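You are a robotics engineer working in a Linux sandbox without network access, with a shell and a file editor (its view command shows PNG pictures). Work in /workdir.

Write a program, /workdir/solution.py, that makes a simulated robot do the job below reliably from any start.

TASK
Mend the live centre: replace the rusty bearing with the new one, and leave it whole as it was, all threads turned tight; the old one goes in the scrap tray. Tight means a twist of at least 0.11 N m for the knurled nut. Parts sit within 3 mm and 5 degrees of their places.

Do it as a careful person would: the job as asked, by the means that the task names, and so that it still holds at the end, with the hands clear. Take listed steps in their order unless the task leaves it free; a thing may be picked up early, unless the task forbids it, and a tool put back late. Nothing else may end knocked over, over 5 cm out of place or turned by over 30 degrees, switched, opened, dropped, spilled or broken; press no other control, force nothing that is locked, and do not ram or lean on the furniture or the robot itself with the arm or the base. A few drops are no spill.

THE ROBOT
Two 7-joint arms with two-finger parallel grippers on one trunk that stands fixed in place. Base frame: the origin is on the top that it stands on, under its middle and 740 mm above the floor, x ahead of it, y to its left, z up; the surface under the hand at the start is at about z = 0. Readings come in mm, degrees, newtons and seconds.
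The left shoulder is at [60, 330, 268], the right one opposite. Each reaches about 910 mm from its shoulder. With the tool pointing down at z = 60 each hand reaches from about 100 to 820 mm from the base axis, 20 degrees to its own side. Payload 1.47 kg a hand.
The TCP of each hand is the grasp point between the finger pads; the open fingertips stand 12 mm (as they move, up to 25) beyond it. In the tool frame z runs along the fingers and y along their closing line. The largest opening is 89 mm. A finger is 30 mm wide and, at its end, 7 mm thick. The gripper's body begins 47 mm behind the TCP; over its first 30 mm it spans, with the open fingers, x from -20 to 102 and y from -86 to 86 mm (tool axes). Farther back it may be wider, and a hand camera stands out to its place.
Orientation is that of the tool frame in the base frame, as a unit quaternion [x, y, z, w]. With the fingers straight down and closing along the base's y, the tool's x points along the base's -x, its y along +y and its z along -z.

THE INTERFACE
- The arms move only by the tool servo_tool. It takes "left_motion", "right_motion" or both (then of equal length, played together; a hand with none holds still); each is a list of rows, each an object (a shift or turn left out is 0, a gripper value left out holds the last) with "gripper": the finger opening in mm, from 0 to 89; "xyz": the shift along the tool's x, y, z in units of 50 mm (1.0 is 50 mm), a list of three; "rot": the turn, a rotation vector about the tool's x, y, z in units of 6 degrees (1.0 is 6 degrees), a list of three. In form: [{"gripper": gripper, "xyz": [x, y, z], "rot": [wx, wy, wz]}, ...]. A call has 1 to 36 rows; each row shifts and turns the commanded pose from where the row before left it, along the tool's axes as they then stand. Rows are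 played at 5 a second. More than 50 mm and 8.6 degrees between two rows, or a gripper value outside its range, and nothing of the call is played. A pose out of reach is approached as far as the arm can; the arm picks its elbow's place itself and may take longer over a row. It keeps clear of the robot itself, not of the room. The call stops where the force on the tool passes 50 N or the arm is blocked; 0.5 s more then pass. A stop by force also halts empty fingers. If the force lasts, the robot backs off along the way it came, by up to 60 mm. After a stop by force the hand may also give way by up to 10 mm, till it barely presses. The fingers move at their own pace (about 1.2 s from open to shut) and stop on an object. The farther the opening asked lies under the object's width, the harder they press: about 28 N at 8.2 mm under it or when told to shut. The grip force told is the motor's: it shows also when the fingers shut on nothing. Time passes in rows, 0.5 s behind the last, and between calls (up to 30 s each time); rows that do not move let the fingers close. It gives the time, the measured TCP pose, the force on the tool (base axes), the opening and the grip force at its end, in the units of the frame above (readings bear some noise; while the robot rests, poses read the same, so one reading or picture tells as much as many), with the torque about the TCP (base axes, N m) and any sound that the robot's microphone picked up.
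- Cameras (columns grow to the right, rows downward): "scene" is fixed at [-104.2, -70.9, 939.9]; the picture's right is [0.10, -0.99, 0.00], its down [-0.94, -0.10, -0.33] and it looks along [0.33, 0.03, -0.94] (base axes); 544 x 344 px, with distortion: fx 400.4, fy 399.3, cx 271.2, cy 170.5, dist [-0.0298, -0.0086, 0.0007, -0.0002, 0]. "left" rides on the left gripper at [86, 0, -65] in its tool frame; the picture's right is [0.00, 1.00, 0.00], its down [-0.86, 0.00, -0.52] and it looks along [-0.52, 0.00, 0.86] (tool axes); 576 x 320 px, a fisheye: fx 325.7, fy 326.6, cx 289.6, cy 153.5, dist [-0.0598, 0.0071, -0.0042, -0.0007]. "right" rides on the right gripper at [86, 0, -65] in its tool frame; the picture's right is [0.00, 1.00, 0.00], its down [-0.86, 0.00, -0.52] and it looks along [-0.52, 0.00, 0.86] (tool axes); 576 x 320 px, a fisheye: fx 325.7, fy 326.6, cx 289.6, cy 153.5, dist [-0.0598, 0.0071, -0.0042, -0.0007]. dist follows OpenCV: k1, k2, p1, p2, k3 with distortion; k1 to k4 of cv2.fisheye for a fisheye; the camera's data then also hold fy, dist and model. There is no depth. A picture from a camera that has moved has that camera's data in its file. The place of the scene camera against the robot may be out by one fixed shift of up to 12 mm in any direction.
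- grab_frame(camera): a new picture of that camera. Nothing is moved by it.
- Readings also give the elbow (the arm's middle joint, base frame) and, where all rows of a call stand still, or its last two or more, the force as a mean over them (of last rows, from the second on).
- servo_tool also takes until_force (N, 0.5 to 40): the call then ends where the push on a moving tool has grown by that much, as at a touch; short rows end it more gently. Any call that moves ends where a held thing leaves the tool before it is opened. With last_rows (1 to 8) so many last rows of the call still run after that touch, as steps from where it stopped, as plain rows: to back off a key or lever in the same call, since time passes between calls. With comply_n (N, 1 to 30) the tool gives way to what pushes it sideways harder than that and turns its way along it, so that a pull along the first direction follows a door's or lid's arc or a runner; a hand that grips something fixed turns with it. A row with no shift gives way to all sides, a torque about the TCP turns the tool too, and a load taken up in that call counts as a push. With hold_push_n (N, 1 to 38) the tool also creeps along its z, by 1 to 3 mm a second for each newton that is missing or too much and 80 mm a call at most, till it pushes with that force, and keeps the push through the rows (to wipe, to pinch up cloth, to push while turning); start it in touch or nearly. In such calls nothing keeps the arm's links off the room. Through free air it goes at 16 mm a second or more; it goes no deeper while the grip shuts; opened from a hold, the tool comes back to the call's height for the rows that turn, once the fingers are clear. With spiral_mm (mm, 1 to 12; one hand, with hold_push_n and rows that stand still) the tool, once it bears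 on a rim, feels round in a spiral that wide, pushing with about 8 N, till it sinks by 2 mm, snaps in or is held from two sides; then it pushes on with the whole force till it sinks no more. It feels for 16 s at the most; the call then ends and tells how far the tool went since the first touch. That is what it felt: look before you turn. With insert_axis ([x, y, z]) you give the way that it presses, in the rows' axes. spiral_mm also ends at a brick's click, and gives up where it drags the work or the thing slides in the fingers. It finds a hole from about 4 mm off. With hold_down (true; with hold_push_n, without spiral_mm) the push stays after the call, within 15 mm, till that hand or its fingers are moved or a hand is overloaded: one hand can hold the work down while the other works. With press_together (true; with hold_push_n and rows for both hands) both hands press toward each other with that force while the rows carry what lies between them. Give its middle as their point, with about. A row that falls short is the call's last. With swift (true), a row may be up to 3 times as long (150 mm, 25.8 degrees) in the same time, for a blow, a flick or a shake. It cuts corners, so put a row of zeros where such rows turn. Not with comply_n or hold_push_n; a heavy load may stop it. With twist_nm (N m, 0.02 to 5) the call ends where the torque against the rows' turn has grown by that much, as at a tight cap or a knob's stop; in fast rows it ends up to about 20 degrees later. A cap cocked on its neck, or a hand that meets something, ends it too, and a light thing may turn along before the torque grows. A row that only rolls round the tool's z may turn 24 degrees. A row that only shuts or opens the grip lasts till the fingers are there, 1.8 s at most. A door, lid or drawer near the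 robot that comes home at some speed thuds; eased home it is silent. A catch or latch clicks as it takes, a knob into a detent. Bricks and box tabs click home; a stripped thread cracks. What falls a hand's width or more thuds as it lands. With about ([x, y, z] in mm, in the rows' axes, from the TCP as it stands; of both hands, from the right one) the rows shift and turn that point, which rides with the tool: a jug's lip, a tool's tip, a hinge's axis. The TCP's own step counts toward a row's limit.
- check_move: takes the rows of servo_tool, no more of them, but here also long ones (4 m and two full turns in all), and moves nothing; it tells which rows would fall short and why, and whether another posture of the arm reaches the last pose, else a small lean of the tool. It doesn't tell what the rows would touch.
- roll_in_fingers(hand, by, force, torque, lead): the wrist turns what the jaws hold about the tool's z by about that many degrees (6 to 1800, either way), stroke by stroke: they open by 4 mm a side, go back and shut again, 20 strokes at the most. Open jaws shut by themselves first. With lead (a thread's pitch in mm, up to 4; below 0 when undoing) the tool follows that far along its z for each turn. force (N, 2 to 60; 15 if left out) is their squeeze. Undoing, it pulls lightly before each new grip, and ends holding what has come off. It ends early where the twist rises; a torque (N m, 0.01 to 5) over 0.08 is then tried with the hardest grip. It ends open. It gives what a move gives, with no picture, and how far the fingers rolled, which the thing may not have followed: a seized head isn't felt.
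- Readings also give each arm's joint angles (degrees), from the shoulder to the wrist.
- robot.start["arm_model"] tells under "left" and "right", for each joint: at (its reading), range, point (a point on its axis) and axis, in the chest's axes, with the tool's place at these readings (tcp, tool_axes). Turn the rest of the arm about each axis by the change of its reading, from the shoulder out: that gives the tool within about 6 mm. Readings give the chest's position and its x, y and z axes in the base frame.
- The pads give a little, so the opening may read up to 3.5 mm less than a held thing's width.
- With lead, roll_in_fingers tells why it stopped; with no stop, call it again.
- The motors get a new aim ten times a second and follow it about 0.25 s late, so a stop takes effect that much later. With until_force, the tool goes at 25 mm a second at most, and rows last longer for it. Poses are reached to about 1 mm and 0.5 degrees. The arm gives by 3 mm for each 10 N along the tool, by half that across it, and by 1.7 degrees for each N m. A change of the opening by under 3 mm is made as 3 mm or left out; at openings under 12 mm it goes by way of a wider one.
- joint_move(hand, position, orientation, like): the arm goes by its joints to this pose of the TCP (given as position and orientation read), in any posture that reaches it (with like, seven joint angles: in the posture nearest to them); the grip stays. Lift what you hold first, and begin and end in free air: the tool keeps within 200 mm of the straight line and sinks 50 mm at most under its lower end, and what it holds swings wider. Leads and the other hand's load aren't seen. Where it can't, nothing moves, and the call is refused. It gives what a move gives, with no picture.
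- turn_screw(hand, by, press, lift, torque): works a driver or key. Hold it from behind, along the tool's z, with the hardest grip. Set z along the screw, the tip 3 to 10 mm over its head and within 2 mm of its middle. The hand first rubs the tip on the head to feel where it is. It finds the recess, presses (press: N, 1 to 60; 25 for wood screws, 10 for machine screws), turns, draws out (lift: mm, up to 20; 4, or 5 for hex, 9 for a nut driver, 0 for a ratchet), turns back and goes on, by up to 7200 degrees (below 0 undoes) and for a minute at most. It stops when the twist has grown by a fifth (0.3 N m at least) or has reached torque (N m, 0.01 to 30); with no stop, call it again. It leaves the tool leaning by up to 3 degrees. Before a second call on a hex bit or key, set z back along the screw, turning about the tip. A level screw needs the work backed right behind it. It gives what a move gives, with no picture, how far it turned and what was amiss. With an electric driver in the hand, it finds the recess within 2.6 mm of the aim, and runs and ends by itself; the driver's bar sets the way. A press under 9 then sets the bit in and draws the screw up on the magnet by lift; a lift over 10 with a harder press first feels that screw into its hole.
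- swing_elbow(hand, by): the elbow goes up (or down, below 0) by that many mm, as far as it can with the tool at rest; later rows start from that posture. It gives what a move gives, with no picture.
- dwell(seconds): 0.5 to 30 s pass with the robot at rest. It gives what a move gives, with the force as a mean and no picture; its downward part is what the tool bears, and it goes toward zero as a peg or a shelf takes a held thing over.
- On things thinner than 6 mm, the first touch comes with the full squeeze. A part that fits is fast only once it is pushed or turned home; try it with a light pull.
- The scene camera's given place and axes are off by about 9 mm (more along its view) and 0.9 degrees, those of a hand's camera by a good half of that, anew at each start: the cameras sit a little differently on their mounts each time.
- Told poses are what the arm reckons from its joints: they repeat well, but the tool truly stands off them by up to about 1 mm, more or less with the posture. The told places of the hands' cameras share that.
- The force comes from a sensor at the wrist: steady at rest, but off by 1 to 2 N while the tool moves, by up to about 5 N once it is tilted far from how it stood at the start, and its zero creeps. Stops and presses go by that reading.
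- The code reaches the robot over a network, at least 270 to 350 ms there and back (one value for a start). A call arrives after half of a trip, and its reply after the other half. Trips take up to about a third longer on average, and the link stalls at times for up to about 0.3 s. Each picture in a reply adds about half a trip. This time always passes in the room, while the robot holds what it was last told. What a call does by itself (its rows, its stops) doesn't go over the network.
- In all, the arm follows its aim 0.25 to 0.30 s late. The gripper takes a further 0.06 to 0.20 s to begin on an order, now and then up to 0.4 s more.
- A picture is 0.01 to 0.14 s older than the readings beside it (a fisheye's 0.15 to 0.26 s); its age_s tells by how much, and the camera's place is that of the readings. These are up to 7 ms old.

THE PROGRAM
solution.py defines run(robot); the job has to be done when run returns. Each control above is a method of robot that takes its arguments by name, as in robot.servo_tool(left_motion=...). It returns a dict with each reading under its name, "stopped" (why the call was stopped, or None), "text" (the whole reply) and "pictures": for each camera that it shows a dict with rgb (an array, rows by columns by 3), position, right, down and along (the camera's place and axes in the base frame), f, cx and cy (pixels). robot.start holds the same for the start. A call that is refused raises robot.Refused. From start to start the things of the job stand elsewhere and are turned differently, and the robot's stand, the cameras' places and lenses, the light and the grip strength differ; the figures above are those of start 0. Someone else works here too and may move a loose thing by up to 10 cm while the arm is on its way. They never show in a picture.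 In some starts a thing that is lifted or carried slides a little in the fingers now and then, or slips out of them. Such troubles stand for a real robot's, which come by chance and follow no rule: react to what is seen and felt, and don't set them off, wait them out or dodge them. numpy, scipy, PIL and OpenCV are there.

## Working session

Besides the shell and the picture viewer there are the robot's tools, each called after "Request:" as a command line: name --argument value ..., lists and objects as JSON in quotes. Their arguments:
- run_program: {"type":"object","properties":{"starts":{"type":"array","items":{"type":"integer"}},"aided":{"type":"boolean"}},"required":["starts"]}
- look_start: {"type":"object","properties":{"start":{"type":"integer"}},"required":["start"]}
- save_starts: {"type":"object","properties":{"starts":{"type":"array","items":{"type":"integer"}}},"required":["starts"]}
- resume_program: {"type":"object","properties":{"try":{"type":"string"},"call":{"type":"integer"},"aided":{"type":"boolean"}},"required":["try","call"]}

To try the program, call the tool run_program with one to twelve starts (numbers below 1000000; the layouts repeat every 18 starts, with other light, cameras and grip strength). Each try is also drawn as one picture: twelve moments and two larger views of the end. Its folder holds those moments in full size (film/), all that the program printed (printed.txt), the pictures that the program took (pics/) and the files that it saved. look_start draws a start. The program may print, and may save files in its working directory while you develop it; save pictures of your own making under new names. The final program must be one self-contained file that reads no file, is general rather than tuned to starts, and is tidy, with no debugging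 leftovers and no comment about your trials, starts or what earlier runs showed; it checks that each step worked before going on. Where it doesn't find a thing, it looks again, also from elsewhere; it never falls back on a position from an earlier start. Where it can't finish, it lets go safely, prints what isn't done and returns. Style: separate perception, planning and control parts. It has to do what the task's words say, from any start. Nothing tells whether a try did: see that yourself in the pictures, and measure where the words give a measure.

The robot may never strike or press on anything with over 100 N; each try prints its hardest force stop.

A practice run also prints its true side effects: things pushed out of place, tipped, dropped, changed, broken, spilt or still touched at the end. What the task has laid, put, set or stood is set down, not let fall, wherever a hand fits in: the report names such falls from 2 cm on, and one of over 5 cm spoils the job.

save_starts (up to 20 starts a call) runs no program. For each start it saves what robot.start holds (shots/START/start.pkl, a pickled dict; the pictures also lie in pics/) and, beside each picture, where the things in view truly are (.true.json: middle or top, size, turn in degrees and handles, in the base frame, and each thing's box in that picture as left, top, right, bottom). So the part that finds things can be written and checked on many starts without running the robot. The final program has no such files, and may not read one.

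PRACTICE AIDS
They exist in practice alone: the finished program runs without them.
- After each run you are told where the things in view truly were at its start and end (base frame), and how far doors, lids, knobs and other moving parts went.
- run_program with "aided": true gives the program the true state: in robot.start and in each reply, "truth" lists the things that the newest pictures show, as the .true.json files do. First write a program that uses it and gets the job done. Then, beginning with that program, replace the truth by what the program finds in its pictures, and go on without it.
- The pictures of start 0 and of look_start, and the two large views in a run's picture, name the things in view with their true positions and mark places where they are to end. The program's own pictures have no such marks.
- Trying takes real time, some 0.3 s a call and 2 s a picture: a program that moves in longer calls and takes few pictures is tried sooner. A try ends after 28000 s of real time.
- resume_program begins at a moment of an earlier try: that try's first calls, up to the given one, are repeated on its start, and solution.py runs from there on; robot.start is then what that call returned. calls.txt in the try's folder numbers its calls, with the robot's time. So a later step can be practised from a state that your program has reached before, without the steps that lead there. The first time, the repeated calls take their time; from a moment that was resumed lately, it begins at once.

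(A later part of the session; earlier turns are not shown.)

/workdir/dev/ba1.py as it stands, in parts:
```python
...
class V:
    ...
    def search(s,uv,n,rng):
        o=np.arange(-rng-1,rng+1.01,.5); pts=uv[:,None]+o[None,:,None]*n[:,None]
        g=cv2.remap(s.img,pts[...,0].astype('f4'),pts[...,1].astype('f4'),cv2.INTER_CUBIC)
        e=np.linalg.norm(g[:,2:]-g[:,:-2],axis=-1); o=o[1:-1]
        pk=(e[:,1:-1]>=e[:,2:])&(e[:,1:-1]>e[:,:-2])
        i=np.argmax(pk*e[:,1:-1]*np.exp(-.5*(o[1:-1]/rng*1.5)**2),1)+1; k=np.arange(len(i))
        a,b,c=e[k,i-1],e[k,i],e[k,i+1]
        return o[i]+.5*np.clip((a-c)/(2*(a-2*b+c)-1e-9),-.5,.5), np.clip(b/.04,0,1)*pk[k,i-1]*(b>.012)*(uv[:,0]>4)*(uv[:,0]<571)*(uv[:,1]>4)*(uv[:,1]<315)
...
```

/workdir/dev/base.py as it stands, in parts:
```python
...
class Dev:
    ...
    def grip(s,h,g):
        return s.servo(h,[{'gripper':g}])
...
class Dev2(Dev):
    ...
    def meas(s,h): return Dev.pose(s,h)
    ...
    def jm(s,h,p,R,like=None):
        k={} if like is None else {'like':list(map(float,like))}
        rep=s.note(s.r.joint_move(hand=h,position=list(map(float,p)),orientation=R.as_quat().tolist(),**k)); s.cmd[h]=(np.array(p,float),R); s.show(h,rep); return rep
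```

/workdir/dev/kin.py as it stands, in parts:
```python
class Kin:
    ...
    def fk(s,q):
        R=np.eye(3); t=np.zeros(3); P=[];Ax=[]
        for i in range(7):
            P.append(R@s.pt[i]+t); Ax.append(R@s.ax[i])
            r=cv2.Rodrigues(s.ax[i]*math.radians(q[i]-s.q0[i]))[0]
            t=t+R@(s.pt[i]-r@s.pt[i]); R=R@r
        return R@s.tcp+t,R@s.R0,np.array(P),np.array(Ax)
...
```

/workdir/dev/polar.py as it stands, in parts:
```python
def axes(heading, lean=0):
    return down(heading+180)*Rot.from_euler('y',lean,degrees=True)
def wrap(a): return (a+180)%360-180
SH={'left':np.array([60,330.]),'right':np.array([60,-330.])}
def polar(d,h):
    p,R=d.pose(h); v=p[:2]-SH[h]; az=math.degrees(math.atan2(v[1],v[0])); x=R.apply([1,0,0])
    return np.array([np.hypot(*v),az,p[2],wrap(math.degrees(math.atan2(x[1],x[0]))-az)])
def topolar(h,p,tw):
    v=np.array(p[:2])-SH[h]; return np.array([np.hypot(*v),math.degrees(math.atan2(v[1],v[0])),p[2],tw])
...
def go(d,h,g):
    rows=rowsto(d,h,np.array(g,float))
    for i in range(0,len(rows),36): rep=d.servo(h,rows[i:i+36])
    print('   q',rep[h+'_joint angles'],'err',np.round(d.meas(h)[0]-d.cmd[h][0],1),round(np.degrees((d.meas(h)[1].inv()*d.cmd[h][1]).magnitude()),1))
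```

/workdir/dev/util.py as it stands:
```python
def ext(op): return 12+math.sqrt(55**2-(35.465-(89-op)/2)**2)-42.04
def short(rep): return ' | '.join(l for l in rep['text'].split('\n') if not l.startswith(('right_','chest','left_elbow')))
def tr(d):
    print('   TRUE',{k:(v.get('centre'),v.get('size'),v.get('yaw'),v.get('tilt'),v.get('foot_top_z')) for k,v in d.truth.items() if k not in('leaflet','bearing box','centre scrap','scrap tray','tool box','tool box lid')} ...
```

```bash
cd /workdir; cat > dev/s2.py <<'E'
import re
def run(robot):
    d=Dev2(robot); d.sl=200; d.show=lambda *a:None
    c=np.array(d.truth['knurled nut']['centre'][:2])
    w='right'; o='left'
    K=Kin(robot.start,o); sg=-1
    s=polar(d,o); s[2]=400; s[3]=0; go(d,o,s)
    for q in ([-20,10,-70,88,0,100,0.],[40,10,-130,88,0,100,0.],[80,20,-160,88,0,100,0.]):
        p,R,_,_=K.fk(q); d.jm(o,p,Rot.from_matrix(R),like=q); print('JM',q,d.last[o+'_joint angles'])
    s=polar(d,w); s[2]=400; go(d,w,s); s[3]=0; go(d,w,s)
    u=(c-SH[o])/np.linalg.norm(c-SH[o]); a=SH[o]+210*u
    go(d,w,topolar(w,[*(a-[0,100]),330],0))
    go(d,w,topolar(w,[*(a),160],-90))
    toward=math.degrees(math.atan2(-u[1],-u[0]))
    for op,z,lean in ((36,126,0),(70,70,0),(89,70,0),(89,150,0),(36,200,0),(36,25,0),(45,126,15),(45,126,-15),(70,70,15),(70,70,-15)):
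        d.grip(w,op); out=[]
        for rel in range(0,360,15):
            p,R=d.meas(w); Q0=axes(toward+rel); Q=axes(toward+rel,lean); s=polar(d,w); turn=wrap(toward+rel-s[1])-s[3]
            rep=robot.check_move(**{w+'_motion':[{'rot':[0,0,-turn/6]},{'xyz':[0,0,(p[2]-z)/50],'rot':[0,lean/6,0]},{'xyz':(Q.inv().apply([*(-130*u),0])/50).tolist()}]})
            t=rep['text'].split('\n')[0]
            m=re.search(r'\(row (\d): (.*?); short by ([\d.]+) mm and ([\d.]+)',t)
            out.append(f"{rel}:"+('ok' if not m else f"{80+float(m[3]):.0f}" if m[1]=='3' else '-')+('' if not m or 'meet' in m[2] else '?'))
        print(op,z,lean,' '.join(out))
E
cat dev/base.py dev/kin.py dev/util.py dev/polar.py dev/s2.py > solution.py
```

```text
(no output)
```

Request:
run_program --starts '[11]' --aided true

```text
start 11: the program ran to its end; ended at 114 s after 258 calls; force stops 0; side effects: none; picture: runs/015_start11/film.png
truly, at the start (base frame, mm): new bearing middle [286.0, 268.0, 6.0], turned -162.0 degrees; steel cone middle [175.0, 290.0, 74.0], turned -90.0 degrees; knurled nut middle [175.0, 290.0, 107.0], turned -90.0 degrees; centre scrap top [211.0, 85.0, 4.0], turned 147.0 degrees; leaflet middle [461.0, 300.0, 133.0], turned -95.0 degrees; bearing box middle [530.0, -40.0, 11.0], turned -104.0 degrees; scrap tray middle [211.0, 85.0, 14.0], turned 147.0 degrees; tool box lid middle [569.0, 760.0, 167.0], turned to -0.0 degrees (shut 0.0, open 105.0)
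truly, at the end (base frame, mm): new bearing middle [286.0, 268.0, 6.0], turned -162.0 degrees; steel cone middle [175.0, 290.0, 74.0], turned -90.0 degrees; knurled nut middle [175.0, 290.0, 107.0], turned -90.0 degrees; centre scrap top [211.0, 85.0, 4.0], turned 147.0 degrees; leaflet middle [461.0, 300.0, 133.0], turned -95.0 degrees; scrap tray middle [211.0, 85.0, 14.0], turned 147.0 degrees
truly, parts that move: tool box lid turns from 0 (shut) to 105 (open) degrees: -0 at the start, -0 to -0 on the way, -0 at the end
02.7, -3.0, 90.8, 2.8] err [ 0.7 -0.4  0.3] 0.1
JM [-20, 10, -70, 88, 0, 100, 0.0] [-20.8, 9.2, -68.7, 88.3, -0.7, 99.7, 0.7]
JM [40, 10, -130, 88, 0, 100, 0.0] [35.0, 11.3, -126.3, 88.1, 1.3, 99.9, -1.1]
JM [80, 20, -160, 88, 0, 100, 0.0] [74.0, 21.0, -156.2, 88.3, 2.0, 99.8, -1.8]
   q [46.9, 8.2, 3.5, 78.7, -0.5, 93.1, -129.8] err [ 0.  -0.2 -0.3] 0.0
   q [50.8, 8.5, -1.1, 78.1, 0.2, 93.6, 0.0] err [ 0.2 -0.3  0.7] 0.3
   q [60.4, 10.4, 8.7, 87.6, -1.6, 82.2, 1.2] err [-0.   0.4 -0.5] 0.1
   q [73.9, 33.6, -3.4, 81.7, 2.1, 65.0, 88.9] err [ 0.5 -0.1 -0.5] 0.4
36 126 0 0:172 15:172 30:152 45:122 60:125 75:131 90:133 105:134 120:134 135:133 150:131 165:131 180:130 195:130 210:129 225:127 240:127 255:131 270:133 285:131 300:125 315:123 330:138 345:167
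70 70 0 0:180 15:175 30:146 45:123 60:137 75:150 90:152 105:146 120:129 135:121 150:127 165:129 180:126 195:129 210:123 225:123 240:137 255:150 270:152 285:146 300:129 315:121 330:159 345:179
89 70 0 0:180 15:175 30:146 45:127 60:141 75:156 90:159 105:152 120:134 135:123 150:127 165:129 180:126 195:129 210:123 225:127 240:141 255:156 270:159 285:152 300:134 315:123 330:159 345:179
89 150 0 0:176 15:173 30:149 45:122 60:127 75:142 90:149 105:146 120:138 135:123 150:134 165:136 180:134 195:136 210:133 225:130 240:130 255:142 270:149 285:146 300:133 315:126 330:144 345:171
36 200 0 0:184 15:182 30:163 45:161 60:161 75:160 90:159 105:183 120:154 135:156 150:156 165:156 180:156 195:156 210:156 225:156 240:156 255:156 270:156 285:156 300:156 315:167 330:167 345:179
36 25 0 0:180 15:176 30:157 45:134 60:141 75:150 90:152 105:149 120:137 135:125 150:127 165:129 180:126 195:129 210:123 225:127 240:141 255:150 270:152 285:149 300:137 315:131 330:163 345:179
45 126 15 0:152 15:150 30:137 45:114 60:115 75:127 90:136 105:161 120:145 135:156 150:167 165:194 180:192 195:190 210:184 225:172 240:156 255:138 270:137 285:129 300:112 315:108 330:131 345:149
45 126 -15 0:192 15:190 30:184 45:171 60:154 75:138 90:137 105:129 120:111 135:106 150:104 165:103 180:99 195:100 210:104 225:107 240:115 255:127 270:136 285:148 300:145 315:156 330:167 345:186
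70 70 15 0:149 15:149 30:138 45:126 60:130 75:142 90:152 105:154 120:145 135:145 150:175 165:176 180:176 195:176 210:168 225:154 240:150 255:154 270:150 285:136 300:129 315:123 330:141 345:149
70 70 -15 0:198 15:191 30:167 45:156 60:150 75:154 90:150 105:136 120:129 135:123 150:114 165:106 180:103 195:107 210:118 225:126 240:130 255:142 270:152 285:154 300:152 315:145 330:167 345:195
```

```bash
cd /workdir; cat > dev/c2.py <<'E'
import pickle,numpy as np,cv2,glob
np.set_printoptions(suppress=True,linewidth=200,precision=2)
ims=[]
for i in range(18):
    s=pickle.load(open(f'shots/{i}/start.pkl','rb'))
    out=[]
    for c in('left','right'):
        rgb=s['pictures'][c]['rgb']; L=np.log(cv2.GaussianBlur(rgb.astype('f4'),(0,0),1.5)+4)
        a=L[...,0]-L[...,1]; b=L[...,2]-L[...,1]
        m=(a<-.12)&(abs(b)<-a*.5)&(L[...,1]>3.3)
        w=(L[...,1]>np.percentile(L[...,1],92))
        out.append(f"{c[0]} {m.mean():.2f} {np.median(rgb[m],0) if m.any() else 0} a{np.percentile(a[m],[5,50,95]) if m.any() else 0} b{np.percentile(b[m],[5,50,95]) if m.any() else 0} w{np.median(a[w]):.2f},{np.median(b[w]):.2f}")
        ims.append(cv2.resize(rgb[:,:,::-1],(288,160),interpolation=cv2.INTER_AREA))
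    print(i,' | '.join(out))
cv2.imwrite('pics/m.png',np.vstack([np.hstack(ims[i:i+6]) for i in range(0,36,6)]))
E
python3 dev/c2.py
```

```text
0 l 0.48 [ 82. 109. 107.] a[-0.32 -0.28 -0.24] b[-0.03 -0.01 -0.  ] w0.05,-0.06 | r 0.50 [ 79. 112. 113.] a[-0.36 -0.32 -0.28] b[-0.01  0.    0.01] w0.02,-0.05
1 l 0.31 [66. 96. 99.] a[-0.39 -0.35 -0.23] b[0.01 0.03 0.04] w-0.01,-0.03 | r 0.55 [ 83. 123. 129.] a[-0.42 -0.38 -0.34] b[0.04 0.05 0.05] w-0.02,-0.02
2 l 0.48 [ 99. 133. 128.] a[-0.31 -0.29 -0.25] b[-0.05 -0.04 -0.03] w0.04,-0.08 | r 0.36 [ 94. 129. 131.] a[-0.38 -0.32 -0.24] b[0.   0.01 0.02] w0.00,-0.02
3 l 0.46 [ 79. 108. 111.] a[-0.34 -0.3  -0.26] b[0.   0.02 0.03] w0.03,-0.03 | r 0.26 [ 76. 106. 108.] a[-0.34 -0.31 -0.26] b[0.   0.01 0.02] w0.04,-0.04
4 l 0.50 [ 88. 123. 127.] a[-0.37 -0.33 -0.29] b[0.02 0.03 0.04] w0.00,-0.02 | r 0.36 [ 77. 114. 118.] a[-0.42 -0.37 -0.23] b[0.01 0.03 0.04] w-0.03,-0.03
5 l 0.46 [ 78. 111. 113.] a[-0.37 -0.33 -0.28] b[0.01 0.02 0.03] w0.01,-0.04 | r 0.48 [ 77. 109. 111.] a[-0.37 -0.33 -0.29] b[-0.    0.01  0.02] w0.02,-0.05
6 l 0.35 [78. 99. 93.] a[-0.26 -0.23 -0.19] b[-0.06 -0.05 -0.04] w0.09,-0.09 | r 0.47 [ 91. 123. 121.] a[-0.33 -0.29 -0.25] b[-0.03 -0.02 -0.02] w0.04,-0.07
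7 l 0.36 [ 79. 106. 101.] a[-0.33 -0.29 -0.24] b[-0.06 -0.05 -0.04] w0.04,-0.10 | r 0.42 [ 83. 112. 103.] a[-0.32 -0.28 -0.25] b[-0.09 -0.08 -0.07] w0.06,-0.13
8 l 0.19 [ 77. 108. 112.] a[-0.36 -0.32 -0.19] b[0.01 0.04 0.04] w0.01,-0.02 | r 0.46 [ 75. 107. 109.] a[-0.37 -0.33 -0.28] b[0.01 0.02 0.03] w0.02,-0.04
9 l 0.36 [ 74. 109. 119.] a[-0.41 -0.36 -0.3 ] b[0.08 0.09 0.09] w-0.01,0.02 | r 0.47 [ 73. 106. 113.] a[-0.39 -0.35 -0.29] b[0.04 0.06 0.07] w0.01,-0.01
10 l 0.22 [ 73. 103. 104.] a[-0.37 -0.33 -0.17] b[-0.02  0.01  0.02] w0.01,-0.04 | r 0.50 [ 87. 124. 130.] a[-0.37 -0.33 -0.29] b[0.03 0.05 0.05] w0.02,-0.01
11 l 0.46 [ 87. 121. 125.] a[-0.34 -0.31 -0.27] b[0.02 0.03 0.04] w0.02,-0.02 | r 0.40 [ 76. 110. 114.] a[-0.38 -0.34 -0.3 ] b[0.01 0.03 0.04] w0.01,-0.03
12 l 0.48 [ 82. 109. 104.] a[-0.31 -0.27 -0.24] b[-0.05 -0.04 -0.04] w0.05,-0.09 | r 0.53 [ 76. 101.  96.] a[-0.31 -0.27 -0.24] b[-0.06 -0.05 -0.05] w0.06,-0.10
13 l 0.51 [ 91. 127. 131.] a[-0.35 -0.32 -0.28] b[0.01 0.02 0.03] w0.01,-0.02 | r 0.44 [ 92. 119. 115.] a[-0.28 -0.24 -0.2 ] b[-0.05 -0.04 -0.03] w0.10,-0.08
14 l 0.50 [ 78. 114. 118.] a[-0.39 -0.36 -0.28] b[0.02 0.04 0.04] w-0.01,-0.02 | r 0.46 [ 78. 116. 124.] a[-0.42 -0.38 -0.33] b[0.05 0.06 0.07] w-0.02,0.00
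15 l 0.29 [ 82. 109. 109.] a[-0.31 -0.27 -0.22] b[-0.02  0.    0.01] w0.05,-0.06 | r 0.44 [ 77. 109. 112.] a[-0.37 -0.33 -0.28] b[0.01 0.02 0.03] w0.02,-0.04
16 l 0.33 [ 82. 110. 107.] a[-0.31 -0.28 -0.24] b[-0.04 -0.03 -0.02] w0.05,-0.07 | r 0.44 [ 81. 110. 106.] a[-0.33 -0.29 -0.25] b[-0.04 -0.03 -0.03] w0.05,-0.08
17 l 0.20 [ 77. 106. 107.] a[-0.35 -0.3  -0.19] b[-0.    0.02  0.02] w0.02,-0.03 | r 0.35 [ 89. 119. 119.] a[-0.31 -0.28 -0.23] b[-0.01 -0.    0.  ] w0.07,-0.05
```

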